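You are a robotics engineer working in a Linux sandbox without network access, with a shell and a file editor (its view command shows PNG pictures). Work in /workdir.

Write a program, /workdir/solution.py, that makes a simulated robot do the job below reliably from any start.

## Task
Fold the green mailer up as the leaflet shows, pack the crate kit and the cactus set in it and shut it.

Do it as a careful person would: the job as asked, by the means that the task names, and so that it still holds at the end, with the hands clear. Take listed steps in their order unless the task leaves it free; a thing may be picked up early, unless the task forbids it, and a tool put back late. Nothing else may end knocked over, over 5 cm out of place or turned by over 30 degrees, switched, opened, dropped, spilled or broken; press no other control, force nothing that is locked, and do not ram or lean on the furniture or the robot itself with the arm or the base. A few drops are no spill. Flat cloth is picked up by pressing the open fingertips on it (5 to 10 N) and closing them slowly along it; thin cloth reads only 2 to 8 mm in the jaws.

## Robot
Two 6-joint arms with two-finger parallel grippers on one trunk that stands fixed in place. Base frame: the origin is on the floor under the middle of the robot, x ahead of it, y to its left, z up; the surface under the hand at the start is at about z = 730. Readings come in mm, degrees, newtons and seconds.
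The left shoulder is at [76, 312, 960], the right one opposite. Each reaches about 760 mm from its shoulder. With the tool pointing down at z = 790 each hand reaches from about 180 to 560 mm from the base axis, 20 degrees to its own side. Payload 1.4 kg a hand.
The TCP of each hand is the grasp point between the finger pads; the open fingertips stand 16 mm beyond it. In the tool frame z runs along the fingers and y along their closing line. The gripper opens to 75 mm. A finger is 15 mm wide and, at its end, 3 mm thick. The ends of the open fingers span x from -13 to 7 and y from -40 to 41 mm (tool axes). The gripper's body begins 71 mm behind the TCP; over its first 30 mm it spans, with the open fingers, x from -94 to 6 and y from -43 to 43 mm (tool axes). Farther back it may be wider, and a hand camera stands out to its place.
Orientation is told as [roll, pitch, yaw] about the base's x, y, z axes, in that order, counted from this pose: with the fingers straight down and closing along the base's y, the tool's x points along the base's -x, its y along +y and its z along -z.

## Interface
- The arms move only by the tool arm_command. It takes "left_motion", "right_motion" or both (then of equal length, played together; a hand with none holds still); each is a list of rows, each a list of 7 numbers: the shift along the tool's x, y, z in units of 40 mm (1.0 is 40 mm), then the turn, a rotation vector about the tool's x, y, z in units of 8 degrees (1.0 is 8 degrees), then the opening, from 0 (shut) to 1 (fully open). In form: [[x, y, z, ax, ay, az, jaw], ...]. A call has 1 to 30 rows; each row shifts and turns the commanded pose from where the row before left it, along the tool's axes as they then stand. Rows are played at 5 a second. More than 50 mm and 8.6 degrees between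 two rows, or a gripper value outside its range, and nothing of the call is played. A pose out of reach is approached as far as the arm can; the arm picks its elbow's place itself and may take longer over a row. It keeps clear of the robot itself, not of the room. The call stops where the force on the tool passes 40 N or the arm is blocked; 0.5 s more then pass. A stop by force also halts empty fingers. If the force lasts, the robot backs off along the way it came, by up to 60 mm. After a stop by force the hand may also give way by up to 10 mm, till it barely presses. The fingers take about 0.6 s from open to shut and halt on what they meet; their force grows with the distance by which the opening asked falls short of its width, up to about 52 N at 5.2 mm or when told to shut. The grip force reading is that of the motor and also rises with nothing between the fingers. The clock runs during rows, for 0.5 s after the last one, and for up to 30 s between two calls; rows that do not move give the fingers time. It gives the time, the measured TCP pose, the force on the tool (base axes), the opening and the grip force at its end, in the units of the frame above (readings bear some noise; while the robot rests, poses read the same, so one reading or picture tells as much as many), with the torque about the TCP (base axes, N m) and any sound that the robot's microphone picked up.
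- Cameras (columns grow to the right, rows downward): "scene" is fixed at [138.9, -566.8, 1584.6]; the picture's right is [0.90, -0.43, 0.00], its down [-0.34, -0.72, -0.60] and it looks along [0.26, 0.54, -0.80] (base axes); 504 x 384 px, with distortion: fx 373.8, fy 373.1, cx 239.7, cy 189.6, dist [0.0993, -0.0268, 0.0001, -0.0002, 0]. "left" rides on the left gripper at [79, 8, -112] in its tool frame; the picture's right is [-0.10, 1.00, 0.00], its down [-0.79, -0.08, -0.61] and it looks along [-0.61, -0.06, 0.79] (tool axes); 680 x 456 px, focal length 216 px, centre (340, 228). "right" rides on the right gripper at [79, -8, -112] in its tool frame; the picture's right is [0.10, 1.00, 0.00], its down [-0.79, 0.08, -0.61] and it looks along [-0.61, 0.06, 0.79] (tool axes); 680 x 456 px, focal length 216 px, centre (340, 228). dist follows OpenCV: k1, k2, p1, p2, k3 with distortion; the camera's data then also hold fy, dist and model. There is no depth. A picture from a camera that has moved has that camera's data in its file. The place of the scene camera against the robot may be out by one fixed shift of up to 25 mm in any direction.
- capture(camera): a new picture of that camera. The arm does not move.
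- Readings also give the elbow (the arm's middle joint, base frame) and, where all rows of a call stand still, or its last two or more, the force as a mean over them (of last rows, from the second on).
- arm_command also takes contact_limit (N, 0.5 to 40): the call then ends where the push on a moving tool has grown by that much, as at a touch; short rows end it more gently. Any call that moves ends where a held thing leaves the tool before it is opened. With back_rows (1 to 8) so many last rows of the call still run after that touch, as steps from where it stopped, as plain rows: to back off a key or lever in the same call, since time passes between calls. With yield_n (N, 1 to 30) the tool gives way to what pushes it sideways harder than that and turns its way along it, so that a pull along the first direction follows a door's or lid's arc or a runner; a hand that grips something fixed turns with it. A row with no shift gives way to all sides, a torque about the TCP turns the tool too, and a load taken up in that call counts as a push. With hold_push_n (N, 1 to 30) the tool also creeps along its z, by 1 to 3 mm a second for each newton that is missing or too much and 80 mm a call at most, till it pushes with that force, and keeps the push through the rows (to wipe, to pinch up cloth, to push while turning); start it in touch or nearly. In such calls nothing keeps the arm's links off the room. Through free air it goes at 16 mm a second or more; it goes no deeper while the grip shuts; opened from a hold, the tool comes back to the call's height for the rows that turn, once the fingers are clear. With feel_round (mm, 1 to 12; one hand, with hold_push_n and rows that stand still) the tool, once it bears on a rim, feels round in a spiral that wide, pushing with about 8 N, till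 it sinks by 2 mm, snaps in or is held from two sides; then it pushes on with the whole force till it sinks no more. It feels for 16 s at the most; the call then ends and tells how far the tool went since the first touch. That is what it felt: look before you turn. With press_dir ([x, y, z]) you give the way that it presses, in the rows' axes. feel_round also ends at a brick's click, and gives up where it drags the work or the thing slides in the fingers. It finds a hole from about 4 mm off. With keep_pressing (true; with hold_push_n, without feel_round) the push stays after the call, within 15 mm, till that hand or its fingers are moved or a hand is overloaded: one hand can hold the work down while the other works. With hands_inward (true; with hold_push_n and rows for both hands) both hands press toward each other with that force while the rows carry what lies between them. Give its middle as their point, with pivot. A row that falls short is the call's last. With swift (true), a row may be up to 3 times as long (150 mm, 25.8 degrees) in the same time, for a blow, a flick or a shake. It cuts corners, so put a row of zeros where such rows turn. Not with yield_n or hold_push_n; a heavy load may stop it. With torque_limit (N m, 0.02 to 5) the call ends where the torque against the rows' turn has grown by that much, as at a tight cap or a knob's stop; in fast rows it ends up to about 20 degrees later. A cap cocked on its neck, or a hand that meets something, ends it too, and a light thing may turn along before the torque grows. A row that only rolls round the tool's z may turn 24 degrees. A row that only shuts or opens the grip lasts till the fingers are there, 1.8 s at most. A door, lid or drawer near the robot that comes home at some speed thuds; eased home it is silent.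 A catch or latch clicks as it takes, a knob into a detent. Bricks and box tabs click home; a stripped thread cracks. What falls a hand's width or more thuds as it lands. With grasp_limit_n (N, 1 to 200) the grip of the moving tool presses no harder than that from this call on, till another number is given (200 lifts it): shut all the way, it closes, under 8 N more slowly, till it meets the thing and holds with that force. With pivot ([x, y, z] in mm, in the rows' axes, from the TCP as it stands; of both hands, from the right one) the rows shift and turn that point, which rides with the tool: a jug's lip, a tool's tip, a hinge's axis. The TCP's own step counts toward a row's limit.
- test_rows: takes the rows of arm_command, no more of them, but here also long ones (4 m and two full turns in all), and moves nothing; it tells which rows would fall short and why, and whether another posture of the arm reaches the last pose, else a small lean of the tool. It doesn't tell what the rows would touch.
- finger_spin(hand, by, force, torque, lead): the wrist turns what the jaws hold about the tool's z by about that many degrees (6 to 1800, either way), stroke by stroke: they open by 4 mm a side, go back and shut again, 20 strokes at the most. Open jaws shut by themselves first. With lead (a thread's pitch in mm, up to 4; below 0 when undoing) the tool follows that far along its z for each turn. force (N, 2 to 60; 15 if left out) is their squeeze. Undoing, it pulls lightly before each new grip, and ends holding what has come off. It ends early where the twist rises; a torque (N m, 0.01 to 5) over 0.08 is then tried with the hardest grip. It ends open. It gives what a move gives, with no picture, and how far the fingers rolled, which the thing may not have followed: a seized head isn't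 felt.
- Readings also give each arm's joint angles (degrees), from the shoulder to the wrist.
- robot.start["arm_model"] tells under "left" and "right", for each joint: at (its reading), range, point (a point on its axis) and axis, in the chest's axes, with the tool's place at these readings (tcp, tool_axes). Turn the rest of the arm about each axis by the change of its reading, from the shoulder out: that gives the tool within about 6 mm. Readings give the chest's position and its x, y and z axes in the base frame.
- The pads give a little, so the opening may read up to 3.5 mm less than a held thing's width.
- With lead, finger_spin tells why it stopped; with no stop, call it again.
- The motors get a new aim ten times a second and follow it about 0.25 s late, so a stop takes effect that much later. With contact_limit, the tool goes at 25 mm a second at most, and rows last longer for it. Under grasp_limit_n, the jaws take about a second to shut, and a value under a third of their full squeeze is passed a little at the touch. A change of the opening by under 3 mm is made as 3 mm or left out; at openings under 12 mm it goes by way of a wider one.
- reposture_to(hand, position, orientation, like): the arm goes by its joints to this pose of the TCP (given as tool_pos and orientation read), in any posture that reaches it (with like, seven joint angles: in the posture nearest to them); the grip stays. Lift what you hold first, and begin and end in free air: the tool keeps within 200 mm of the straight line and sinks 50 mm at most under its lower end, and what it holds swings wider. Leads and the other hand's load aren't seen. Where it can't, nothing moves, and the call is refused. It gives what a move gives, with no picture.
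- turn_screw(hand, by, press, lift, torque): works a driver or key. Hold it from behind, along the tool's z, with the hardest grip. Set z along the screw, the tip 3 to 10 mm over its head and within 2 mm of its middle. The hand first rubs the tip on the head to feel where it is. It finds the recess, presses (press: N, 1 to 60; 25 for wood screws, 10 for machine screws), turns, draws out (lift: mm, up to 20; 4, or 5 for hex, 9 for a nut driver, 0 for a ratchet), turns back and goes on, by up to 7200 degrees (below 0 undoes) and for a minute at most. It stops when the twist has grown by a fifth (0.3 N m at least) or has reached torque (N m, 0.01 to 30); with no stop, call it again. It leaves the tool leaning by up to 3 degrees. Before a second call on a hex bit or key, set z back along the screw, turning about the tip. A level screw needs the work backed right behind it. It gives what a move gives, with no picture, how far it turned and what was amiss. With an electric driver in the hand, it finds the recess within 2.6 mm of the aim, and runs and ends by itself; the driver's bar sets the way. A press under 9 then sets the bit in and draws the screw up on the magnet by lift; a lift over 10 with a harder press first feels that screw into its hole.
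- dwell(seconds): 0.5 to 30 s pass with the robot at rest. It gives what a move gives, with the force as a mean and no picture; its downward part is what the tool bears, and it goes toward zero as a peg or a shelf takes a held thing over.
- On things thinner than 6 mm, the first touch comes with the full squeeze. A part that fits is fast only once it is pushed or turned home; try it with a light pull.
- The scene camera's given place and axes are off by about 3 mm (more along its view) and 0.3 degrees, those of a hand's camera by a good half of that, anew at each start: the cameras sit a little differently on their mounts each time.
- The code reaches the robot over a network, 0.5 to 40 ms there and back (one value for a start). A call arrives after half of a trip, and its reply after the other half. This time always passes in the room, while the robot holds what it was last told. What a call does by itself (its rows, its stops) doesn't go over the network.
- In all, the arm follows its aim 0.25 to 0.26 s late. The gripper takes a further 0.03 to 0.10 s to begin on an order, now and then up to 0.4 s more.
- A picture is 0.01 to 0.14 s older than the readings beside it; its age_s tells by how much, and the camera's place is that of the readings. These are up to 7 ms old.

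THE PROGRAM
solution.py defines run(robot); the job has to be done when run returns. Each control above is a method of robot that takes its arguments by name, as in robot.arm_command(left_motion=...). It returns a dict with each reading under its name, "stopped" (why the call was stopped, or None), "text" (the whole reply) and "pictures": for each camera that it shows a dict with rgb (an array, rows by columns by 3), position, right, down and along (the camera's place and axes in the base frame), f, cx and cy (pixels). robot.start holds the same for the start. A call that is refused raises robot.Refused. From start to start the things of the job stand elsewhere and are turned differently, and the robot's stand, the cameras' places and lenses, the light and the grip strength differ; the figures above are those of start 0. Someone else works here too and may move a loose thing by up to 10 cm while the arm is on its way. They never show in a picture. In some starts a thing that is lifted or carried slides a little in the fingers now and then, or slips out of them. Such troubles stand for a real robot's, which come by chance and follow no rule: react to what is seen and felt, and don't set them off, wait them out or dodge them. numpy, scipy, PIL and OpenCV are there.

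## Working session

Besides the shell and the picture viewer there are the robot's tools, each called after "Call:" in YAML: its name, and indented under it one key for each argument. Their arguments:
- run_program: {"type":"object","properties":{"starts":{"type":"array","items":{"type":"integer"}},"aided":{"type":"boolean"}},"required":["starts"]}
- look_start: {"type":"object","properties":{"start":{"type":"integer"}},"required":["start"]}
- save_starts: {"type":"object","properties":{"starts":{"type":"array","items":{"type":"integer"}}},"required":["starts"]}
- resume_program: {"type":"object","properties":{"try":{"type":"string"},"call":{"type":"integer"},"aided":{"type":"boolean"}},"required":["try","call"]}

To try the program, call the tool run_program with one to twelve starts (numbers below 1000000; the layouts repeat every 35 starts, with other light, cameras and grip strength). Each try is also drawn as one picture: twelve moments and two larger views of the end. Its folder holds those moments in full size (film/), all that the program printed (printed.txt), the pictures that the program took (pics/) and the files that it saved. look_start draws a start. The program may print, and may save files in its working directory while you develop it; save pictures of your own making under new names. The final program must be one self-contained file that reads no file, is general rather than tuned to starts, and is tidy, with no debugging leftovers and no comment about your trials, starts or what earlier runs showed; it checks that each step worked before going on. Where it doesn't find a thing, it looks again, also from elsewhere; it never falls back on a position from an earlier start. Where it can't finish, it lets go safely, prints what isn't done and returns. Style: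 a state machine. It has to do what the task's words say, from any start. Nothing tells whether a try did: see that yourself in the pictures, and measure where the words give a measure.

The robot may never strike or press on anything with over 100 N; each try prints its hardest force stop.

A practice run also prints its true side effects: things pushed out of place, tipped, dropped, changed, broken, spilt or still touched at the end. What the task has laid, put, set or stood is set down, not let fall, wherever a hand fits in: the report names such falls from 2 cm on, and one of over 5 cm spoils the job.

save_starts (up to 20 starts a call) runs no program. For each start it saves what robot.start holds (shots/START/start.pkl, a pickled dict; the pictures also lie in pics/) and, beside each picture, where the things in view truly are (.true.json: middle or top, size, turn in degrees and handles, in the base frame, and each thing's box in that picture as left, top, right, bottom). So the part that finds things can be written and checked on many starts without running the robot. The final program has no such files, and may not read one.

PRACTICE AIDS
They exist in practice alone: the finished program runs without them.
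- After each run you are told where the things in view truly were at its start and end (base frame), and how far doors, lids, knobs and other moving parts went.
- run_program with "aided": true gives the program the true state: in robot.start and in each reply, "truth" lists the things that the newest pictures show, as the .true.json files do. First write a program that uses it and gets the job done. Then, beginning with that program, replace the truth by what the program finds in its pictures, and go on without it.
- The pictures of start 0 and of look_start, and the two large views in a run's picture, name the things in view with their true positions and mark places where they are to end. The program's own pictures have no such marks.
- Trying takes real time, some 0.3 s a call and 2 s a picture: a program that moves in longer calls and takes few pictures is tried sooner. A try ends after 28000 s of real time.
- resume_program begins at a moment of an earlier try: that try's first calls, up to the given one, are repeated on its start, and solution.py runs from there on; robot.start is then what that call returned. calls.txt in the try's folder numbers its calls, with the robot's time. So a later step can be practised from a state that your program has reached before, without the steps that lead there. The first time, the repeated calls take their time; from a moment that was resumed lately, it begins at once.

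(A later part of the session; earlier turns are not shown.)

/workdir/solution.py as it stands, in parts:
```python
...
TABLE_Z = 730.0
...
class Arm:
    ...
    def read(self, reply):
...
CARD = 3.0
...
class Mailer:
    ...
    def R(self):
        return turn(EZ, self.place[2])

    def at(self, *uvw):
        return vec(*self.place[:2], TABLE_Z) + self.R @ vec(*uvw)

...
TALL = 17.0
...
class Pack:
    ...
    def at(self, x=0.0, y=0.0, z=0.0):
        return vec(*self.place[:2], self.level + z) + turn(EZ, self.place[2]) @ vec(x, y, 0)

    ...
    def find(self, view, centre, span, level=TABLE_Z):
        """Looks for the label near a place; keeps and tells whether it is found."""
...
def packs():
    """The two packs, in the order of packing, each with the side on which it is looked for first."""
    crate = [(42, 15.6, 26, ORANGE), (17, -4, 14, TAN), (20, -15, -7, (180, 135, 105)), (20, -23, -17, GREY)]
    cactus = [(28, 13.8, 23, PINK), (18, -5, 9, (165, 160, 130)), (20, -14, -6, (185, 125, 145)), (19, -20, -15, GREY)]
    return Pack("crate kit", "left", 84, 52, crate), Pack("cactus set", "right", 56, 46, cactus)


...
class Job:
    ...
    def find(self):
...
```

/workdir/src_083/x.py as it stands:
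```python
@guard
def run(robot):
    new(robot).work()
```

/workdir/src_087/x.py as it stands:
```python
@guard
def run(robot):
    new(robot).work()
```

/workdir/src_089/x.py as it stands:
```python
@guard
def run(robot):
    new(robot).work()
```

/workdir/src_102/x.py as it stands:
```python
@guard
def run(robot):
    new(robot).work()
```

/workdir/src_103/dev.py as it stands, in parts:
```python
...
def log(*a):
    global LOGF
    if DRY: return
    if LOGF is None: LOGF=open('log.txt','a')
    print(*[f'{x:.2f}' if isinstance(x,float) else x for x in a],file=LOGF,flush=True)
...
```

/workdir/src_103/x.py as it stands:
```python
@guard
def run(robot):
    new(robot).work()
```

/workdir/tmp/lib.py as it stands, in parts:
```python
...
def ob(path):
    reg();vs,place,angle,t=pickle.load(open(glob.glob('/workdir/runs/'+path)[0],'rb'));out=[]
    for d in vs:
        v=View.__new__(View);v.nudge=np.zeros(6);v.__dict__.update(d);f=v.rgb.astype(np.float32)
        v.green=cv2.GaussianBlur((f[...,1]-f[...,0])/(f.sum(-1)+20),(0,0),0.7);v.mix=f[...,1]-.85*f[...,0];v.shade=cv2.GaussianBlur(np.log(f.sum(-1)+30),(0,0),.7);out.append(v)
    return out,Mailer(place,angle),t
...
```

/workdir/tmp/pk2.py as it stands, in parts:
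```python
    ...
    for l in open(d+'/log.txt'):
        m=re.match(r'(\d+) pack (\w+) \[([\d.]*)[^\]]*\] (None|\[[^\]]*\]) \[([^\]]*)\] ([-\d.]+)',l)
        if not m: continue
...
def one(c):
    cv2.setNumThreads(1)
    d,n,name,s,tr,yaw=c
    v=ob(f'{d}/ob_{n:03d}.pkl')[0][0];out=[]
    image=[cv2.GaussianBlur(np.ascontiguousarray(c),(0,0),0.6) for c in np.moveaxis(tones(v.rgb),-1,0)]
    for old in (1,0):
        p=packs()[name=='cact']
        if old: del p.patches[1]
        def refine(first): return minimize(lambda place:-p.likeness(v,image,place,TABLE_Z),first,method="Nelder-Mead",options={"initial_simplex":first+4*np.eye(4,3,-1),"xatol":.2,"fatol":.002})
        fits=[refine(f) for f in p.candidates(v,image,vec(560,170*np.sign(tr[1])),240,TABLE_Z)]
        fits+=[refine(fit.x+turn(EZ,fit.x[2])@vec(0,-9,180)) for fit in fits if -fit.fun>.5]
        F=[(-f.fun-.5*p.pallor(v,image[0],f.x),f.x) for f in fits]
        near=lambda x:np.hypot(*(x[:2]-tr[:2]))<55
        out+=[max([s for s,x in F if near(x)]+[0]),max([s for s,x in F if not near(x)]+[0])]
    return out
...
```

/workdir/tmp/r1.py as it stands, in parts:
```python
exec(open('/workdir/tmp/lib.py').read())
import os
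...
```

Call:
run_program:
  starts: [290,342,346,347,329,333]
  aided: true

```text
start 290: the program ran to its end; ended at 253 s after 148 calls; force stops 0; side effects: none; picture: runs/108_start290/film.png
truly, at the start (base frame, mm): green mailer middle [444.0, -80.0, 731.0], turned -71.0 degrees; crate kit middle [647.0, 142.0, 738.0], turned -100.0 degrees; green mailer inside top [447.0, -79.0, 733.0], turned -71.0 degrees; cactus set middle [683.0, -336.0, 738.0], turned -42.0 degrees; stair tread middle [371.0, -720.0, 772.0], turned -180.0 degrees; glazed roof panel middle [218.0, -710.0, 738.0], turned 180.0 degrees; stair tread middle [468.0, -720.0, 772.0], turned -180.0 degrees; stair tread middle [371.0, -812.0, 772.0], turned -180.0 degrees; stair tread middle [468.0, -812.0, 772.0], turned -180.0 degrees; green mailer left inner wall middle [386.0, 86.0, 731.0], turned to -0.0 degrees (shut 90.0, open 0.0); green mailer right inner wall middle [501.0, -247.0, 731.0], turned to -0.0 degrees (shut 90.0, open 0.0); green mailer right front ear middle [405.0, -201.0, 731.0], turned to -0.0 degrees (shut 90.0, open 0.0)
truly, at the end (base frame, mm): green mailer middle [386.0, -14.0, 732.0], turned -93.0 degrees; crate kit middle [552.0, 148.0, 738.0], turned -101.0 degrees; green mailer inside top [390.0, -14.0, 733.0], turned -93.0 degrees; cactus set middle [513.0, -291.0, 738.0], turned -50.0 degrees; green mailer right inner wall middle [378.0, -190.0, 732.0], turned to 0.0 degrees (shut 90.0, open 0.0); green mailer left inner wall middle [395.0, 162.0, 732.0], turned to -0.0 degrees (shut 90.0, open 0.0); green mailer right wall top middle [380.0, -158.0, 732.0], turned to -0.1 degrees (shut 90.0, open 0.0); green mailer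 left wall top middle [393.0, 131.0, 732.0], turned to 0.1 degrees (shut 90.0, open 0.0); green mailer left front ear middle [315.0, 91.0, 732.0], turned to 0.0 degrees (shut 90.0, open 0.0); green mailer right front ear middle [306.0, -111.0, 732.0], turned to 0.2 degrees (shut 90.0, open 0.0); green mailer right outer wall middle [381.0, -126.0, 732.0], turned to 0.2 degrees (shut 90.0, open 0.0); green mailer left outer wall middle [392.0, 99.0, 732.0], turned to 0.1 degrees (shut 90.0, open 0.0); glazed roof panel middle [218.0, -710.0, 738.0], turned 180.0 degrees; green mailer right back ear middle [458.0, -118.0, 732.0], turned to 0.0 degrees (shut 90.0, open 0.0); green mailer left back ear middle [467.0, 84.0, 732.0], turned to 0.0 degrees (shut 90.0, open 0.0); stair tread middle [371.0, -720.0, 772.0], turned -180.0 degrees
truly, parts that move: green mailer left inner wall turns from 90 (shut) to 0 (open) degrees: -0 at the start, -0 to -0 on the way, -0 at the end; green mailer right inner wall turns from 90 (shut) to 0 (open) degrees: -0 at the start, -0 to 0.1 on the way, 0 at the end; green mailer right front ear turns from 90 (shut) to 0 (open) degrees: -0 at the start, -0 to 0.2 on the way, 0.2 at the end; green mailer right wall top turns from 90 (shut) to 0 (open) degrees: -0 at the start, -0.1 to -0 on the way, -0.1 at the end; green mailer right outer wall turns from 90 (shut) to 0 (open) degrees: -0 at the start, -0 to 0.2 on the way, 0.2 at the end; green mailer front wall turns from 90 (shut) to 0 (open) degrees: 0 at the start, 0 to 0.1 on the way, 0.1 at the end; green mailer left wall top turns from 90 (shut) to 0 (open) degrees: -0 at the start, -0 to 0.2 on the way, 0.1 at the end; green mailer right back ear turns from 90 (shut) to 0 (open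) degrees: 0 at the start, 0 to 0 on the way, 0 at the end
The mailer is packed and shut.

start 342: the program ran to its end; ended at 290 s after 176 calls; force stops 0; side effects: none; picture: runs/108_start342/film.png
truly, at the start (base frame, mm): green mailer middle [484.0, -73.0, 731.0], turned -99.0 degrees; crate kit middle [679.0, 102.0, 738.0], turned -72.0 degrees; green mailer inside top [488.0, -74.0, 733.0], turned -99.0 degrees; cactus set middle [666.0, -272.0, 738.0], turned 115.0 degrees; glazed roof panel middle [218.0, -660.0, 738.0], turned 180.0 degrees; stair tread middle [371.0, -670.0, 772.0], turned -180.0 degrees; stair tread middle [468.0, -670.0, 772.0], turned -180.0 degrees; stair tread middle [371.0, -762.0, 772.0], turned -180.0 degrees; green mailer right inner wall middle [456.0, -247.0, 731.0], turned to -0.0 degrees (shut 90.0, open 0.0); green mailer right wall top middle [461.0, -216.0, 731.0], turned to -0.0 degrees (shut 90.0, open 0.0); newel post middle [570.0, -642.0, 769.0], turned 180.0 degrees; stair tread middle [468.0, -762.0, 772.0], turned -180.0 degrees; green mailer right front ear middle [393.0, -161.0, 731.0], turned to -0.0 degrees (shut 90.0, open 0.0); green mailer right outer wall middle [466.0, -184.0, 731.0], turned to -0.0 degrees (shut 90.0, open 0.0)
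truly, at the end (base frame, mm): green mailer middle [406.0, 6.0, 732.0], turned -91.0 degrees; crate kit middle [504.0, 186.0, 738.0], turned -84.0 degrees; green mailer inside top [410.0, 6.0, 733.0], turned -91.0 degrees; cactus set middle [516.0, -261.0, 738.0], turned 121.0 degrees; green mailer right inner wall middle [404.0, -170.0, 732.0], turned to 0.0 degrees (shut 90.0, open 0.0); green mailer left inner wall middle [407.0, 182.0, 732.0], turned to -0.0 degrees (shut 90.0, open 0.0); green mailer right wall top middle [404.0, -139.0, 732.0], turned to 0.1 degrees (shut 90.0, open 0.0); green mailer left wall top middle [407.0, 151.0, 732.0], turned to -0.0 degrees (shut 90.0, open 0.0); green mailer right front ear middle [329.0, -94.0, 732.0], turned to 0.1 degrees (shut 90.0, open 0.0); green mailer left front ear middle [331.0, 108.0, 732.0], turned to 0.2 degrees (shut 90.0, open 0.0); green mailer right outer wall middle [405.0, -107.0, 732.0], turned to 0.0 degrees (shut 90.0, open 0.0); glazed roof panel middle [218.0, -660.0, 738.0], turned 180.0 degrees; stair tread middle [371.0, -670.0, 772.0], turned -180.0 degrees; green mailer left outer wall middle [407.0, 118.0, 732.0], turned to 0.0 degrees (shut 90.0, open 0.0); stair tread middle [468.0, -670.0, 772.0], turned -180.0 degrees; green mailer right back ear middle [481.0, -96.0, 732.0], turned to 0.1 degrees (shut 90.0, open 0.0)
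truly, parts that move: green mailer right inner wall turns from 90 (shut) to 0 (open) degrees: -0 at the start, -0 to -0 on the way, 0 at the end; green mailer right wall top turns from 90 (shut) to 0 (open) degrees: -0 at the start, -0 to 0.2 on the way, 0.1 at the end; green mailer right front ear turns from 90 (shut) to 0 (open) degrees: -0 at the start, -0 to 0.1 on the way, 0.1 at the end; green mailer right outer wall turns from 90 (shut) to 0 (open) degrees: -0 at the start, -0 to -0 on the way, 0 at the end; green mailer right back ear turns from 90 (shut) to 0 (open) degrees: 0 at the start, 0 to 0.1 on the way, 0.1 at the end; green mailer front wall turns from 90 (shut) to 0 (open) degrees: 0 at the start, 0 to 0.2 on the way, 0.2 at the end; green mailer left inner wall turns from 90 (shut) to 0 (open) degrees: -0 at the start, -0 to -0 on the way, -0 at the end; green mailer left front ear turns from 90 (shut) to 0 (open) degrees: -0 at the start, -0 to 0.2 on the way, 0.2 at the end
The mailer is packed and shut.

start 346: the program ran to its end; ended at 317 s after 192 calls; force stops 0; side effects: none; picture: runs/108_start346/film.png
truly, at the start (base frame, mm): green mailer middle [473.0, 62.0, 731.0], turned -75.0 degrees; crate kit middle [626.0, 297.0, 738.0], turned 90.0 degrees; green mailer inside top [477.0, 63.0, 733.0], turned -75.0 degrees; cactus set middle [695.0, -102.0, 738.0], turned 46.0 degrees; green mailer right front ear middle [425.0, -55.0, 731.0], turned to -0.0 degrees (shut 90.0, open 0.0); green mailer left inner wall middle [427.0, 233.0, 731.0], turned to -0.0 degrees (shut 90.0, open 0.0); green mailer left wall top middle [436.0, 202.0, 731.0], turned to -0.0 degrees (shut 90.0, open 0.0); green mailer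 front wall middle [398.0, 43.0, 731.0], turned to 0.0 degrees (shut 90.0, open 0.0); green mailer left front ear middle [373.0, 140.0, 731.0], turned to -0.0 degrees (shut 90.0, open 0.0); green mailer left outer wall middle [444.0, 171.0, 731.0], turned to -0.0 degrees (shut 90.0, open 0.0); green mailer right outer wall middle [502.0, -46.0, 731.0], turned to -0.0 degrees (shut 90.0, open 0.0); green mailer right wall top middle [510.0, -78.0, 731.0], turned to -0.0 degrees (shut 90.0, open 0.0); green mailer right inner wall middle [518.0, -108.0, 731.0], turned to -0.0 degrees (shut 90.0, open 0.0); green mailer left back ear middle [520.0, 179.0, 731.0], turned to 0.0 degrees (shut 90.0, open 0.0); green mailer right back ear middle [572.0, -16.0, 731.0], turned to 0.0 degrees (shut 90.0, open 0.0); green mailer left lid wing middle [597.0, 191.0, 731.0], turned to 0.0 degrees (shut 90.0, open 0.0)
truly, at the end (base frame, mm): green mailer middle [390.0, 10.0, 732.0], turned -91.0 degrees; crate kit middle [486.0, 225.0, 738.0], turned 82.0 degrees; green mailer inside top [394.0, 10.0, 733.0], turned -91.0 degrees; cactus set middle [508.0, -167.0, 738.0], turned 51.0 degrees; glazed roof panel middle [218.0, -510.0, 738.0], turned 180.0 degrees; stair tread middle [371.0, -520.0, 772.0], turned -180.0 degrees; stair tread middle [468.0, -520.0, 772.0], turned -180.0 degrees; green mailer left inner wall middle [394.0, 186.0, 732.0], turned to -0.0 degrees (shut 90.0, open 0.0); green mailer right inner wall middle [386.0, -167.0, 732.0], turned to 0.0 degrees (shut 90.0, open 0.0); stair tread middle [371.0, -612.0, 772.0], turned -180.0 degrees; green mailer left wall top middle [393.0, 154.0, 732.0], turned to 0.1 degrees (shut 90.0, open 0.0); green mailer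 right wall top middle [387.0, -135.0, 732.0], turned to -0.0 degrees (shut 90.0, open 0.0); green mailer left front ear middle [316.0, 112.0, 732.0], turned to 0.0 degrees (shut 90.0, open 0.0); green mailer left outer wall middle [393.0, 122.0, 732.0], turned to -0.0 degrees (shut 90.0, open 0.0); green mailer right front ear middle [312.0, -90.0, 732.0], turned to 0.2 degrees (shut 90.0, open 0.0); stair tread middle [468.0, -612.0, 772.0], turned -180.0 degrees
truly, parts that move: green mailer right front ear turns from 90 (shut) to 0 (open) degrees: -0 at the start, -0 to 0.2 on the way, 0.2 at the end; green mailer left inner wall turns from 90 (shut) to 0 (open) degrees: -0 at the start, -0 to -0 on the way, -0 at the end; green mailer left wall top turns from 90 (shut) to 0 (open) degrees: -0 at the start, -0 to 0.1 on the way, 0.1 at the end; green mailer front wall turns from 90 (shut) to 0 (open) degrees: 0 at the start, 0 to 0.1 on the way, 0.1 at the end; green mailer left front ear turns from 90 (shut) to 0 (open) degrees: -0 at the start, -0 to -0 on the way, 0 at the end; green mailer left outer wall turns from 90 (shut) to 0 (open) degrees: -0 at the start, -0 to 0.2 on the way, -0 at the end; green mailer right outer wall turns from 90 (shut) to 0 (open) degrees: -0 at the start, -0 to 0.2 on the way, -0 at the end; green mailer right wall top turns from 90 (shut) to 0 (open) degrees: -0 at the start, -0 to 0.1 on the way, -0 at the end
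The mailer is packed and shut.

start 347: the program ran to its end; ended at 241 s after 142 calls; force stops 0; side effects: none; picture: runs/108_start347/film.png
truly, at the start (base frame, mm): green mailer middle [409.0, -1.0, 731.0], turned -105.0 degrees; crate kit middle [604.0, 239.0, 738.0], turned -54.0 degrees; green mailer inside top [412.0, -2.0, 733.0], turned -105.0 degrees; cactus set middle [657.0, -204.0, 738.0], turned -27.0 degrees; green mailer right front ear middle [310.0, -80.0, 731.0], turned to -0.0 degrees (shut 90.0, open 0.0); green mailer right wall top middle [372.0, -141.0, 731.0], turned to -0.0 degrees (shut 90.0, open 0.0); green mailer right inner wall middle [364.0, -172.0, 731.0], turned to -0.0 degrees (shut 90.0, open 0.0); green mailer right outer wall middle [380.0, -110.0, 731.0], turned to -0.0 degrees (shut 90.0, open 0.0); green mailer front wall middle [334.0, 18.0, 731.0], turned to 0.0 degrees (shut 90.0, open 0.0); green mailer right back ear middle [457.0, -118.0, 731.0], turned to 0.0 degrees (shut 90.0, open 0.0); green mailer back wall middle [484.0, -20.0, 731.0], turned to -0.0 degrees (shut 90.0, open 0.0); green mailer right lid wing middle [534.0, -129.0, 731.0], turned to 0.0 degrees (shut 90.0, open 0.0); green mailer left front ear middle [360.0, 116.0, 731.0], turned to -0.0 degrees (shut 90.0, open 0.0); green mailer lid middle [557.0, -39.0, 731.0], turned to -0.0 degrees (shut 90.0, open 0.0); green mailer left outer wall middle [437.0, 108.0, 731.0], turned to -0.0 degrees (shut 90.0, open 0.0); green mailer left back ear middle [507.0, 78.0, 731.0], turned to 0.0 degrees (shut 90.0, open 0.0)
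truly, at the end (base frame, mm): green mailer middle [356.0, 0.0, 731.0], turned -90.0 degrees; crate kit middle [512.0, 234.0, 738.0], turned -62.0 degrees; green mailer inside top [360.0, 0.0, 733.0], turned -90.0 degrees; cactus set middle [494.0, -219.0, 738.0], turned -38.0 degrees; stair tread middle [321.0, -570.0, 772.0], turned -180.0 degrees; glazed roof panel middle [168.0, -560.0, 738.0], turned 180.0 degrees; green mailer left inner wall middle [358.0, 176.0, 732.0], turned to 0.0 degrees (shut 90.0, open 0.0); green mailer right inner wall middle [355.0, -176.0, 732.0], turned to -0.0 degrees (shut 90.0, open 0.0); stair tread middle [418.0, -570.0, 772.0], turned -180.0 degrees; green mailer left wall top middle [357.0, 145.0, 732.0], turned to 0.0 degrees (shut 90.0, open 0.0); green mailer right wall top middle [356.0, -145.0, 732.0], turned to 0.1 degrees (shut 90.0, open 0.0); stair tread middle [321.0, -662.0, 772.0], turned -180.0 degrees; green mailer left front ear middle [281.0, 101.0, 732.0], turned to 0.0 degrees (shut 90.0, open 0.0); green mailer left outer wall middle [357.0, 112.0, 732.0], turned to 0.0 degrees (shut 90.0, open 0.0); green mailer right front ear middle [280.0, -101.0, 732.0], turned to 0.0 degrees (shut 90.0, open 0.0); green mailer right outer wall middle [356.0, -113.0, 732.0], turned to 0.0 degrees (shut 90.0, open 0.0)
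truly, parts that move: green mailer right front ear turns from 90 (shut) to 0 (open) degrees: -0 at the start, -0 to -0 on the way, 0 at the end; green mailer right wall top turns from 90 (shut) to 0 (open) degrees: -0 at the start, -0 to 0.1 on the way, 0.1 at the end; green mailer right inner wall turns from 90 (shut) to 0 (open) degrees: -0 at the start, -0 to -0 on the way, -0 at the end; green mailer right outer wall turns from 90 (shut) to 0 (open) degrees: -0 at the start, -0 to 0.1 on the way, 0 at the end; green mailer front wall turns from 90 (shut) to 0 (open) degrees: 0 at the start, 0 to 0.1 on the way, 0.1 at the end; green mailer right back ear turns from 90 (shut) to 0 (open) degrees: 0 at the start, 0 to 0 on the way, 0 at the end; green mailer back wall turns from 90 (shut) to 0 (open) degrees: -0 at the start, -0 to 0.1 on the way, 0 at the end; green mailer right lid wing turns from 90 (shut) to 0 (open) degrees: 0 at the start, 0 to 0.1 on the way, 0.1 at the end
The mailer is packed and shut.

start 329: the program ran to its end; ended at 446 s after 224 calls; force stops 0; side effects: none; picture: runs/108_start329/film.png
truly, at the start (base frame, mm): green mailer middle [493.0, -40.0, 731.0], turned 68.0 degrees; crate kit middle [666.0, 205.0, 738.0], turned -74.0 degrees; green mailer inside top [489.0, -39.0, 733.0], turned 68.0 degrees; cactus set middle [659.0, -141.0, 738.0], turned 91.0 degrees; green mailer right lid wing middle [387.0, 104.0, 731.0], turned to 0.0 degrees (shut 90.0, open 0.0); green mailer tuck flap middle [284.0, 46.0, 731.0], turned to -0.0 degrees (shut 90.0, open 0.0); green mailer right back ear middle [461.0, 82.0, 731.0], turned to 0.0 degrees (shut 90.0, open 0.0); green mailer lid middle [351.0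, 18.0, 731.0], turned to -0.0 degrees (shut 90.0, open 0.0); green mailer left lid wing middle [316.0, -67.0, 731.0], turned to 0.0 degrees (shut 90.0, open 0.0); green mailer left back ear middle [384.0, -104.0, 731.0], turned to 0.0 degrees (shut 90.0, open 0.0); green mailer back wall middle [421.0, -10.0, 731.0], turned to -0.0 degrees (shut 90.0, open 0.0); green mailer left inner wall middle [426.0, -203.0, 731.0], turned to -0.0 degrees (shut 90.0, open 0.0); green mailer left wall top middle [438.0, -174.0, 731.0], turned to -0.0 degrees (shut 90.0, open 0.0); green mailer right wall top middle [548.0, 94.0, 731.0], turned to -0.0 degrees (shut 90.0, open 0.0); green mailer left outer wall middle [450.0, -144.0, 731.0], turned to -0.0 degrees (shut 90.0, open 0.0); green mailer right outer wall middle [536.0, 64.0, 731.0], turned to -0.0 degrees (shut 90.0, open 0.0)
truly, at the end (base frame, mm): green mailer middle [383.0, 14.0, 732.0], turned -87.0 degrees; crate kit middle [470.0, 204.0, 738.0], turned -90.0 degrees; green mailer inside top [387.0, 14.0, 733.0], turned -87.0 degrees; cactus set middle [478.0, -157.0, 738.0], turned 95.0 degrees; green mailer left inner wall middle [374.0, 190.0, 732.0], turned to -0.2 degrees (shut 90.0, open 0.0); green mailer right inner wall middle [391.0, -162.0, 732.0], turned to 0.0 degrees (shut 90.0, open 0.0); glazed roof panel middle [218.0, -610.0, 738.0], turned 180.0 degrees; green mailer left wall top middle [376.0, 159.0, 732.0], turned to -0.1 degrees (shut 90.0, open 0.0); stair tread middle [371.0, -620.0, 772.0], turned -180.0 degrees; green mailer right wall top middle [389.0, -131.0, 732.0], turned to -0.0 degrees (shut 90.0, open 0.0); green mailer left front ear middle [302.0, 111.0, 732.0], turned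 to 0.2 degrees (shut 90.0, open 0.0); green mailer right front ear middle [311.0, -91.0, 732.0], turned to 0.1 degrees (shut 90.0, open 0.0); green mailer left outer wall middle [377.0, 126.0, 732.0], turned to 0.2 degrees (shut 90.0, open 0.0); green mailer right outer wall middle [388.0, -99.0, 732.0], turned to 0.0 degrees (shut 90.0, open 0.0); stair tread middle [468.0, -620.0, 772.0], turned -180.0 degrees; green mailer left back ear middle [454.0, 118.0, 732.0], turned to 0.3 degrees (shut 90.0, open 0.0)
truly, parts that move: green mailer right lid wing turns from 90 (shut) to 0 (open) degrees: 0 at the start, 0 to 0.3 on the way, 0.3 at the end; green mailer tuck flap turns from 90 (shut) to 0 (open) degrees: -0 at the start, -0 to 0.2 on the way, 0.2 at the end; green mailer right back ear turns from 90 (shut) to 0 (open) degrees: 0 at the start, 0 to 0.5 on the way, 0.5 at the end; green mailer lid turns from 90 (shut) to 0 (open) degrees: -0 at the start, -0.1 to 0.1 on the way, -0 at the end; green mailer left lid wing turns from 90 (shut) to 0 (open) degrees: 0 at the start, 0 to 0.2 on the way, 0.2 at the end; green mailer left back ear turns from 90 (shut) to 0 (open) degrees: 0 at the start, 0 to 0.3 on the way, 0.3 at the end; green mailer back wall turns from 90 (shut) to 0 (open) degrees: -0 at the start, -0 to 0.1 on the way, 0.1 at the end; green mailer left inner wall turns from 90 (shut) to 0 (open) degrees: -0 at the start, -2.8 to -0 on the way, -0.2 at the end
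The mailer is packed and shut.

start 333: the program ran to its end; ended at 204 s after 120 calls; force stops 0; side effects: none; picture: runs/108_start333/film.png
truly, at the start (base frame, mm): green mailer middle [440.0, 29.0, 731.0], turned -99.0 degrees; crate kit middle [577.0, 248.0, 738.0], turned 100.0 degrees; green mailer inside top [444.0, 29.0, 733.0], turned -99.0 degrees; cactus set middle [637.0, -172.0, 738.0], turned 64.0 degrees; stair tread middle [371.0, -570.0, 772.0], turned -180.0 degrees; stair tread middle [468.0, -570.0, 772.0], turned -180.0 degrees; green mailer left front ear middle [380.0, 140.0, 731.0], turned to -0.0 degrees (shut 90.0, open 0.0); glazed roof panel middle [218.0, -560.0, 738.0], turned 180.0 degrees; stair tread middle [371.0, -662.0, 772.0], turned -180.0 degrees; green mailer left wall top middle [461.0, 172.0, 731.0], turned to -0.0 degrees (shut 90.0, open 0.0); green mailer left inner wall middle [466.0, 203.0, 731.0], turned to -0.0 degrees (shut 90.0, open 0.0); green mailer left outer wall middle [456.0, 140.0, 731.0], turned to -0.0 degrees (shut 90.0, open 0.0); stair tread middle [468.0, -662.0, 772.0], turned -180.0 degrees; green mailer front wall middle [363.0, 41.0, 731.0], turned to 0.0 degrees (shut 90.0, open 0.0); newel post middle [570.0, -542.0, 769.0], turned 180.0 degrees; green mailer left back ear middle [530.0, 118.0, 731.0], turned to 0.0 degrees (shut 90.0, open 0.0)
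truly, at the end (base frame, mm): green mailer middle [389.0, 3.0, 732.0], turned -92.0 degrees; crate kit middle [555.0, 193.0, 738.0], turned 98.0 degrees; green mailer inside top [393.0, 3.0, 733.0], turned -92.0 degrees; cactus set middle [538.0, -172.0, 738.0], turned 73.0 degrees; glazed roof panel middle [218.0, -560.0, 738.0], turned 180.0 degrees; stair tread middle [371.0, -570.0, 772.0], turned -180.0 degrees; green mailer left inner wall middle [394.0, 180.0, 732.0], turned to 0.0 degrees (shut 90.0, open 0.0); green mailer right inner wall middle [384.0, -173.0, 732.0], turned to -0.0 degrees (shut 90.0, open 0.0); green mailer left wall top middle [393.0, 148.0, 732.0], turned to 0.0 degrees (shut 90.0, open 0.0); stair tread middle [468.0, -570.0, 772.0], turned -180.0 degrees; green mailer right wall top middle [385.0, -142.0, 732.0], turned to 0.1 degrees (shut 90.0, open 0.0); green mailer left front ear middle [316.0, 106.0, 732.0], turned to 0.0 degrees (shut 90.0, open 0.0); green mailer right front ear middle [310.0, -96.0, 732.0], turned to 0.2 degrees (shut 90.0, open 0.0); green mailer left outer wall middle [392.0, 116.0, 732.0], turned to 0.1 degrees (shut 90.0, open 0.0); stair tread middle [371.0, -662.0, 772.0], turned -180.0 degrees; green mailer right outer wall middle [386.0, -109.0, 732.0], turned to 0.2 degrees (shut 90.0, open 0.0)
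truly, parts that move: green mailer left front ear turns from 90 (shut) to 0 (open) degrees: -0 at the start, -0 to -0 on the way, 0 at the end; green mailer left wall top turns from 90 (shut) to 0 (open) degrees: -0 at the start, -0 to 0.1 on the way, 0 at the end; green mailer left inner wall turns from 90 (shut) to 0 (open) degrees: -0 at the start, -0 to -0 on the way, 0 at the end; green mailer left outer wall turns from 90 (shut) to 0 (open) degrees: -0 at the start, -0 to 0.2 on the way, 0.1 at the end; green mailer front wall turns from 90 (shut) to 0 (open) degrees: 0 at the start, 0 to 0.1 on the way, 0.1 at the end; green mailer left back ear turns from 90 (shut) to 0 (open) degrees: 0 at the start, 0 to 0.1 on the way, 0.1 at the end; green mailer right inner wall turns from 90 (shut) to 0 (open) degrees: -0 at the start, -0 to -0 on the way, -0 at the end; green mailer right wall top turns from 90 (shut) to 0 (open) degrees: -0 at the start, -0 to 0.2 on the way, 0.1 at the end
The mailer is packed and shut.
```

```bash
cd /workdir && cp clean_103.py solution.py; for d in runs/108_*; do echo == $d; sed -n '/^CK end/,$p' $d/log.txt | sed 's/::.*//' | cut -c1-130; done
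```

```text
== runs/108_start290
CK end END call 88 t 157 09:05 cpu 13
91 pack crat [0.97, 0.75] [621.7 167.4 261.5] [647.0, 142.0, 738.0] -100.00
94 pack crat [1.0, 0.71] [626.6 166.  261.8] [647.0, 142.0, 738.0] -100.00
97 pack crat [0.91, 0.61] [630.8 163.7 261.9] [647.0, 142.0, 738.0] -100.00
101 hold 10 95 pitch 35 l:(172,291,4) e(-0,-2,-5) F(-1,2,5) g26 
102 pulled l:(172,195,4) e(2,-4,-5) F(-2,3,5) g26 
106 pack crat [0.98, 0.69] [535.9 167.8 260.8] [552.0, 148.0, 738.0] -101.00
grip True
111 pack cact [0.51, 0.5] [ 684.2 -315.8  318.3] [683.0, -336.0, 738.0] -42.00
114 pack cact [0.95, 0.44] [ 683.9 -315.8  318.1] [683.0, -336.0, 738.0] -42.00
117 pack cact [1.0, 0.56] [ 686.3 -315.7  319.3] [683.0, -336.0, 738.0] -42.00
122 pack cact [0.99, 0.57] [ 687.  -316.3  319.6] [683.0, -336.0, 738.0] -42.00
124 hold 10 95 pitch 45 r:(321,361,10) e(-0,2,-0) F(1,4,5) g27 
125 pulled r:(297,270,10) e(2,3,1) F(1,3,5) g27 
129 pack cact [0.99, 0.54] [ 597.4 -288.6  314.7] [596.0, -306.0, 738.0] -47.00
132 pack cact [0.99, 0.56] [ 597.6 -288.5  314.7] [596.0, -306.0, 738.0] -47.00
137 pack cact [0.92, 0.4] [ 600.4 -287.8  314.5] [596.0, -306.0, 738.0] -47.00
141 hold 10 95 pitch 25 r:(294,267,-0) e(-1,-6,-10) F(-1,2,7) g26 
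142 pulled r:(273,177,1) e(3,-4,-9) F(1,4,2) g26 
146 pack cact [0.98, 0.56] [ 513.6 -276.8  311.8] [513.0, -291.0, 738.0] -50.00
grip True
== runs/108_start329
CK end END call 150 t 330 09:08 cpu 37
153 pack crat [0.97, 0.79] [688.  182.1 283.4] [666.0, 205.0, 738.0] -74.00
156 pack crat [0.99, 0.71] [681.1 183.2 283.7] [666.0, 205.0, 738.0] -74.00
161 pack crat [0.8, 0.6] [679.2 181.3 284.7] [666.0, 205.0, 738.0] -74.00
165 hold 10 95 pitch 45 l:(178,334,8) e(1,-1,-2) F(0,-3,6) g26 
166 pulled l:(180,242,10) e(-2,2,0) F(1,3,5) g26 
170 pack crat [1.0, 0.68] [588.1 182.2 283.1] [569.0, 201.0, 738.0] -75.00
173 pack crat [1.0, 0.7] [589.5 181.4 283.1] [569.0, 201.0, 738.0] -75.00
178 pack crat [0.89, 0.55] [585.6 182.3 283.3] [569.0, 201.0, 738.0] -75.00
182 hold 10 91 pitch 25 l:(180,240,4) e(0,-0,-6) F(-1,1,3) g26 
183 pulled l:(183,147,-0) e(2,-2,-9) F(-0,4,3) g26 
187 pack crat [0.88, 0.7] [496.7 185.6 268. ] [470.0, 204.0, 738.0] -90.00
grip True
192 pack cact [0.99, 0.56] [ 661.7 -173.6  101.4] [658.0, -147.0, 738.0] 100.00
195 pack cact [0.98, 0.54] [ 665.8 -172.4   99.7] [658.0, -147.0, 738.0] 100.00
198 pack cact [0.95, 0.54] [ 666.9 -173.9   99.7] [658.0, -147.0, 738.0] 100.00
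201 hold 10 95 pitch 40 r:(179,307,5) e(2,-3,-6) F(0,1,5) g26 
202 pulled r:(179,209,2) e(1,-5,-6) F(-0,3,4) g26 
206 pack cact [0.97, 0.54] [ 561.6 -170.2   86.7] [555.0, -149.0, 738.0] 89.00
209 pack cact [0.96, 0.53] [ 561.8 -170.5   85.2] [555.0, -149.0, 738.0] 89.00
214 pack cact [0.94, 0.52] [ 563.6 -171.3   86.5] [555.0, -149.0, 738.0] 89.00
217 hold 10 69 pitch 25 r:(174,203,5) e(1,-1,-5) F(-0,1,4) g27 
218 pulled r:(175,130,1) e(2,-5,-8) F(-1,5,2) g27 
222 pack cact [0.97, 0.53] [ 484.9 -175.4   92. ] [478.0, -157.0, 738.0] 95.00
grip True
== runs/108_start333
CK end END call 84 t 146 09:05 cpu 13
87 pack crat [1.0, 0.68] [577.4 251.6 100.4] [577.0, 248.0, 738.0] 100.00
90 pack crat [1.0, 0.69] [578.2 252.1 100.6] [577.0, 248.0, 738.0] 100.00
93 pack crat [0.8, 0.67] [557.3 196.8  97.8] [555.0, 193.0, 738.0] 98.00
96 pack crat [1.01, 0.7] [556.3 196.6  98. ] [555.0, 193.0, 738.0] 98.00
grip True
101 pack cact [1.02, 0.6] [ 635.9 -174.    63.3] [637.0, -172.0, 738.0] 64.00
104 pack cact [1.02, 0.59] [ 638.6 -172.7   63.3] [637.0, -172.0, 738.0] 64.00
109 pack cact [1.0, 0.58] [ 639.3 -172.3   63.2] [637.0, -172.0, 738.0] 64.00
113 hold 10 95 pitch 35 r:(172,299,5) e(1,-1,-6) F(-0,5,5) g26 
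114 pulled r:(175,199,2) e(1,-5,-7) F(0,4,4) g26 
118 pack cact [1.0, 0.58] [ 540.  -172.5   71.9] [538.0, -172.0, 738.0] 73.00
grip True
== runs/108_start342
CK end END call 90 t 159 09:05 cpu 14
93 pack crat [0.56, 0.5] [663.1  94.8 286.1] [679.0, 102.0, 738.0] -72.00
96 pack crat [0.98, 0.78] [663.5  94.7 286.1] [679.0, 102.0, 738.0] -72.00
99 pack crat [0.99, 0.76] [667.4  92.1 286. ] [679.0, 102.0, 738.0] -72.00
104 pack crat [0.83, 0.72] [658.5 182.  284.2] [668.0, 194.0, 738.0] -74.00
107 pack crat [0.99, 0.75] [659.6 183.3 283.7] [668.0, 194.0, 738.0] -74.00
110 pack crat [0.99, 0.74] [658.5 183.7 283.8] [668.0, 194.0, 738.0] -74.00
115 pack crat [1.01, 0.7] [659.  183.5 284.1] [668.0, 194.0, 738.0] -74.00
119 hold 10 95 pitch 40 l:(191,307,6) e(-1,-1,-4) F(0,3,5) g26 
120 pulled l:(188,210,6) e(0,-2,-3) F(-0,4,4) g26 
124 pack crat [1.0, 0.73] [563.4 179.1 283.4] [574.0, 187.0, 738.0] -75.00
127 pack crat [0.99, 0.73] [563.4 179.6 283.4] [574.0, 187.0, 738.0] -75.00
130 pack crat [0.98, 0.64] [564.9 178.8 283.5] [574.0, 187.0, 738.0] -75.00
132 hold 10 70 pitch 25 l:(186,210,2) e(2,-4,-8) F(-1,1,5) g26 
133 pulled l:(187,141,-1) e(3,-2,-10) F(-0,5,1) g26 
137 pack crat [0.99, 0.71] [493.  180.3 274.7] [504.0, 186.0, 738.0] -84.00
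grip True
142 pack cact [1.01, 0.59] [ 646.1 -283.7  115.4] [666.0, -272.0, 738.0] 115.00
145 pack cact [0.98, 0.55] [ 648.9 -285.9  115.4] [666.0, -272.0, 738.0] 115.00
150 pack cact [0.94, 0.52] [ 660.8 -285.9  111.5] [667.0, -272.0, 738.0] 115.00
154 hold 10 95 pitch 40 r:(285,315,-1) e(-1,-9,-11) F(-0,-5,6) g26 
155 pulled r:(277,225,-1) e(3,-4,-8) F(0,6,3) g26 
159 pack cact [0.99, 0.55] [ 565.6 -278.3  115.1] [586.0, -267.0, 738.0] 117.00
162 pack cact [0.99, 0.55] [ 568.  -278.9  116.7] [586.0, -267.0, 738.0] 117.00
166 pack cact [0.97, 0.52] [ 568.3 -279.3  115.7] [586.0, -267.0, 738.0] 117.00
169 hold 10 76 pitch 25 r:(288,223,-1) e(-0,-8,-11) F(-0,3,6) g27 
170 pulled r:(271,151,-1) e(2,-6,-9) F(0,5,2) g27 
174 pack cact [1.0, 0.55] [ 498.5 -270.9  121.4] [516.0, -261.0, 738.0] 121.00
grip True
== runs/108_start346
CK end END call 90 t 162 09:05 cpu 14
93 pack crat [0.98, 0.7] [626.9 293.4  88.3] [626.0, 297.0, 738.0] 90.00
96 pack crat [0.99, 0.67] [628.4 293.1  89.1] [626.0, 297.0, 738.0] 90.00
101 pack crat [0.88, 0.7] [679.2 214.   86.1] [677.0, 217.0, 738.0] 87.00
104 pack crat [1.0, 0.67] [679.3 213.3  86.2] [677.0, 217.0, 738.0] 87.00
107 pack crat [1.01, 0.68] [678.7 214.3  86.5] [677.0, 217.0, 738.0] 87.00
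112 pack crat [1.0, 0.69] [678.6 213.4  86.2] [677.0, 217.0, 738.0] 87.00
116 hold 10 95 pitch 45 l:(212,321,9) e(1,-2,-1) F(0,0,6) g27 
117 pulled l:(216,228,10) e(2,1,1) F(0,3,5) g27 
121 pack crat [0.98, 0.67] [583.  213.6  88.7] [581.0, 217.0, 738.0] 90.00
124 pack crat [0.98, 0.67] [582.5 214.9  88.9] [581.0, 217.0, 738.0] 90.00
128 pack crat [0.98, 0.68] [583.9 213.8  88.8] [581.0, 217.0, 738.0] 90.00
130 hold 10 89 pitch 25 l:(213,226,1) e(1,-0,-9) F(0,-4,5) g27 
131 pulled l:(217,132,1) e(3,-6,-8) F(-0,4,2) g27 
135 pack crat [1.0, 0.67] [486.  223.8  81.1] [486.0, 225.0, 738.0] 82.00
grip True
140 pack cact [0.57, 0.39] [ 683.9 -113.5   45.7] [695.0, -102.0, 738.0] 46.00
143 pack cact [1.01, 0.58] [ 685.  -113.    45.6] [695.0, -102.0, 738.0] 46.00
146 pack cact [1.01, 0.58] [ 688.2 -110.4   45.9] [695.0, -102.0, 738.0] 46.00
150 pack cact [0.98, 0.53] [ 688.2 -109.2   45.6] [695.0, -102.0, 738.0] 46.00
154 hold 18 45 pitch 40 r:(111,289,16) e(0,-2,-2) F(-1,3,8) g26 
155 pulled r:(123,251,17) e(-1,2,-1) F(-2,4,4) g26 
159 pack cact [1.02, 0.6] [ 656.8 -121.    46.2] [661.0, -113.0, 738.0] 46.00
162 pack cact [1.02, 0.59] [ 656.8 -120.8   46.1] [661.0, -113.0, 738.0] 46.00
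167 pack cact [1.0, 0.57] [ 658.4 -121.4   46.4] [661.0, -113.0, 738.0] 46.00
171 hold 10 95 pitch 45 r:(110,303,-1) e(-1,-4,-10) F(-0,-1,7) g27 
172 pulled r:(136,210,1) e(1,-4,-9) F(-0,4,3) g27 
176 pack cact [1.01, 0.6] [ 566.4 -151.6   48.9] [571.0, -145.0, 738.0] 50.00
179 pack cact [1.01, 0.6] [ 566.2 -152.8   48.8] [571.0, -145.0, 738.0] 50.00
183 pack cact [0.92, 0.58] [ 567.7 -151.6   48.8] [571.0, -145.0, 738.0] 50.00
185 hold 10 73 pitch 25 r:(149,211,-0) e(1,-6,-10) F(-1,3,6) g26 
186 pulled r:(159,141,0) e(3,-4,-9) F(-0,4,3) g26 
190 pack cact [1.0, 0.57] [ 504.2 -172.5   50.7] [508.0, -167.0, 738.0] 51.00
grip True
== runs/108_start347
CK end END call 82 t 145 09:05 cpu 12
85 pack crat [1.0, 0.78] [604.2 244.2 305.9] [604.0, 239.0, 738.0] -54.00
88 pack crat [1.02, 0.73] [604.5 244.9 306.1] [604.0, 239.0, 738.0] -54.00
93 pack crat [0.94, 0.63] [607.5 245.5 306.1] [604.0, 239.0, 738.0] -54.00
97 hold 10 95 pitch 30 l:(244,301,1) e(2,-2,-9) F(1,-1,5) g26 
98 pulled l:(244,204,-0) e(-0,-3,-9) F(0,5,2) g26 
102 pack crat [1.03, 0.73] [514.7 238.4 298.9] [512.0, 234.0, 738.0] -62.00
grip True
107 pack cact [0.99, 0.61] [ 659.1 -199.   334.7] [657.0, -204.0, 738.0] -27.00
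110 pack cact [1.01, 0.52] [ 667.2 -198.3  333.9] [657.0, -204.0, 738.0] -27.00
115 pack cact [1.0, 0.47] [ 676.6 -198.3  333.9] [657.0, -204.0, 738.0] -27.00
119 hold 10 95 pitch 45 r:(203,353,2) e(1,-7,-9) F(0,-3,6) g26 
120 pulled r:(204,263,1) e(3,-1,-7) F(0,4,4) g26 
124 pack cact [0.99, 0.53] [ 578.5 -205.8  325.2] [572.0, -211.0, 738.0] -36.00
127 pack cact [1.0, 0.53] [ 579.6 -204.8  325.2] [572.0, -211.0, 738.0] -36.00
132 pack cact [0.87, 0.36] [ 583.8 -206.   324.6] [572.0, -211.0, 738.0] -36.00
135 hold 10 89 pitch 25 r:(212,261,1) e(3,-7,-10) F(-1,2,8) g26 
136 pulled r:(214,174,0) e(4,-4,-9) F(0,4,3) g26 
140 pack cact [0.98, 0.53] [ 501.3 -214.8  322.9] [494.0, -219.0, 738.0] -38.00
grip True
```

```bash
cd /workdir && rm -rf src_109 && cp -r src src_109 && python3 clean.py; cp solution.py clean_109.py; diff clean_103.py solution.py; python3 -m pyflakes solution.py 2>/dev/null | head; cat tmp/smoke.sh
```

```text
UNDEFINED name
UNDEFINED data
UNDEFINED panel
2103 lines; longest 149
785c785
<         self.place, self.level = None, TABLE_Z
---
>         self.place, self.level, self.pulled_from = None, TABLE_Z, []
866,867c866,869
<     crate = [(42, 15.6, 26, ORANGE), (17, -4, 14, TAN), (20, -15, -7, (180, 135, 105)), (20, -23, -17, GREY)]
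<     cactus = [(28, 13.8, 23, PINK), (18, -5, 9, (165, 160, 130)), (20, -14, -6, (185, 125, 145)), (19, -20, -15, GREY)]
---
>     crate = [(42, 15.6, 26, ORANGE), (17, 15.6, 25, (185, 135, 110)), (17, -4, 14, TAN),
>              (20, -15, -7, (180, 135, 105)), (20, -23, -17, GREY)]
>     cactus = [(28, 13.8, 23, PINK), (14, 13.8, 22, (180, 95, 130)), (18, -5, 9, (165, 160, 130)),
>               (20, -14, -6, (185, 125, 145)), (19, -20, -15, GREY)]
1079a1082
> BESIDE = vec(170, -25, 90)  # from where the hand comes over the open box
1655a1659,1677
>     @staticmethod
>     def hold_on(pack, arm):
>         """Place, tool axes and stroke with which the fingertips draw a far pack nearer: from behind it or,
>         where the arm is too short or that has just failed, on its top."""
>         middle = pack.at()
>         way = vec(505, arm.sign * np.clip(abs(middle[1]), NEAREST_Y, 260), middle[2]) - middle
>         depth = np.abs(unit(way) @ turn(EZ, pack.place[2]))[:2] @ pack.half
>         failed = sum(np.linalg.norm(middle - place) < 20 for place in pack.pulled_from)
>         homeward = unit(way) @ unit((arm.points[0] - middle) * (1, 1, 0)) > 0.8
>         behind = [(depth + 14, TALL / 2, 45, 95), (depth + 8, TALL / 2, 45, 95)] if homeward and failed % 2 == 0 else []
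>         # on top, fingers that lie flat slide off, and near the front edge they would tip the pack up
>         on_top = [(12, TALL, 40, 55), (4, TALL, 40, 45), (-4, TALL, 40, 30), (12, TALL, 50, 55), (0, TALL, 50, 35)]
>         for beyond, height, flattest, longest in behind + on_top:
>             first = pack.at(z=height + 1) - beyond * unit(way)
>             R = arm.reaching(first, -25)
>             if R is not None and -R[2, 2] > cos(flattest + 1):
>                 return first, R, unit(way) * min(np.linalg.norm(way) + 10, longest)
>         raise Trouble("the %s lies out of reach" % pack.name)
> 
1657,1659c1679,1681
<         """Has a close look at a far pack and drags it nearer under the fingertips; tells whether it was there."""
<         arm, expected, press = hand.arm, pack.at(z=TALL), 7.0
<         eye = expected + 55 * unit((arm.points[0] - expected) * (1, 1, 0)) + 80 * EZ
---
>         """Has a close look at a far pack and draws it nearer; tells whether it was there."""
>         arm, expected, press = hand.arm, pack.at(), 6.0
>         eye = pack.at(z=TALL + 80) + 55 * unit((arm.points[0] - expected) * (1, 1, 0))
1666,1681c1688,1698
<         top = pack.at(z=TALL)
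<         if np.linalg.norm(top - expected) > 35:
<             return True
<         way = vec(495, arm.sign * np.clip(abs(top[1]), NEAREST_Y, 260), top[2]) - top
<         # the fingertips slip on the pack, so they set out from beyond its middle
<         spots = [top - beyond * unit(way) for beyond in (12, 4, -4)]
<         first, R = next(((p, R) for p in spots for R in [arm.reaching(p, -10)] if R is not None), (None, None))
<         if R is None:
<             raise Trouble("the %s lies out of reach" % pack.name)
<         first, way = first + heel(R) * EZ, way * min(1.1, 75 / np.linalg.norm(way))
<         hand.go(Way(first + 20 * EZ, R, jaw=0.3, speed=15), free=True)
<         self.rig.settle(hand.side, within=1.5)
<         hand.go(Way(first, speed=6), Way(push=(0, 0, -press), rows=3))
<         on_top = arm.pose()[0][2] > first[2] - 11
<         if on_top:
<             hand.go(Way(first + way, push=(*(0.2 * press * unit(way)[:2]), -press), speed=8), Way(rows=2))
---
>         for aimed_twice in (False, True):
>             if np.linalg.norm(pack.at() - expected) > 35:
>                 return True
>             (first, R, stroke), expected = self.hold_on(pack, arm), pack.at()
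>             hand.go(Way(vec(*first[:2], TABLE_Z + 48), R, jaw=0.35, speed=15), free=True)
>             self.rig.settle(hand.side, within=1.5, tries=2)
>             if aimed_twice or not self.spot(pack, hand, expected, 110):
>                 break
>         pack.pulled_from.append(expected)
>         hand.go(Way(first, speed=5), Way(push=-press * EZ, rows=3))
>         hand.go(Way(first + stroke, push=press * (0.3 * unit(stroke) - EZ), speed=8), Way(rows=2))
1683,1685c1700,1702
<         hand.go(Way(here, push=NO_PUSH, rows=3), Way(here + 70 * EZ, speed=15), free=True)
<         pack.place[:2] += 0.87 * (here - first)[:2]
<         return on_top
---
>         hand.go(Way(here, push=NO_PUSH, rows=3), Way(here + 20 * EZ, speed=5), Way(here + 80 * EZ, speed=15), free=True)
>         pack.place[:2] += 0.9 * (here - first)[:2]
>         return True
1759c1776
<         hand.go(hand.to(vec(170, -25, 90), speed=20), free=True, carrying=True)
---
>         hand.go(hand.to(BESIDE, speed=20), free=True, carrying=True)
1777c1794,1796
<         viewer.go(*viewer.travel(vec(30, -12, 100), R, OPEN, 70 if hand else 120), free=True)
---
>         if not hand:
>             viewer.go(*viewer.travel(BESIDE, R, OPEN, 120))
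>         viewer.go(*viewer.travel(vec(30, -12, 100), R, OPEN, 70), free=True)
1778a1798
>         viewer.go(viewer.to(BESIDE, speed=20))
#!/bin/bash
# smoke.sh START: runs solution.py against a robot that fails at its first call
mkdir -p /tmp/sm/000_start$1; cd /tmp/sm/000_start$1; rm -f log.txt
python3 - <<'E'
import pickle
class R:
    start=pickle.load(open('/workdir/shots/0/start.pkl','rb'))
    class Refused(Exception): pass
    def arm_command(s,**k): raise SystemExit('reached the first call')
g={'__name__':'solution'};exec(open('/workdir/solution.py').read(),g);g['run'](R())
E
cat log.txt 2>/dev/null
```

```bash
cd /workdir && ./b.sh x.py && cat > tmp/pk3.py <<'EOF'
exec(open('/workdir/tmp/lib.py').read())
import re,multiprocessing as mp
cases=[]
for d in sorted(glob.glob('/workdir/runs/08[238]_*')+glob.glob('/workdir/runs/090_*')):
    if not os.path.exists(d+'/log.txt'): continue
    after=False
    for l in open(d+'/log.txt'):
        if re.match(r'\d+ down [lr]:',l): after=True
        m=re.match(r'(\d+) pack (\w+) \[([\d.]*)',l)
        if m and after: cases.append((os.path.basename(d),int(m[1]),m[2],float(m[3] or 0)));after=False
def one(c):
    cv2.setNumThreads(1)
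    d,n,name,s=c
    vs,box,_=ob(f'{d}/ob_{n:03d}.pkl');out=[]
    for which,old in ((name=='cact',1),(name=='cact',0),(name!='cact',0)):
        p=packs()[which]
        if old: del p.patches[1]
        p.find(vs[0],box.at(0,0,0),45,TABLE_Z+CARD+TALL*which);out.append((p.scores+[0])[0])
    return out
with mp.Pool(2) as P: R=np.array(P.map(one,cases))
for name in ('crat','cact'):
    k=np.array([c[2]==name for c in cases]);print(name,k.sum(),'old',np.sort(R[k,0])[:5].round(2).tolist(),'new',np.sort(R[k,1])[:5].round(2).tolist(),'other pack',np.sort(R[k,2])[-5:].round(2).tolist())
EOF
time python3 tmp/pk3.py; cp clean_109.py solution.py; tmp/smoke.sh 0
```

```text
crat 27 old [0.65, 0.66, 0.67, 0.67, 0.67] new [0.69, 0.69, 0.7, 0.71, 0.71] other pack [0.63, 0.64, 0.69, 0.72, 0.72]
cact 31 old [0.56, 0.64, 0.66, 0.74, 0.74] new [0.57, 0.64, 0.7, 0.74, 0.75] other pack [0.0, 0.0, 0.0, 0.0, 0.44]
real	0m30.670s
user	0m55.357s
sys	0m0.320s
reached the first call
```

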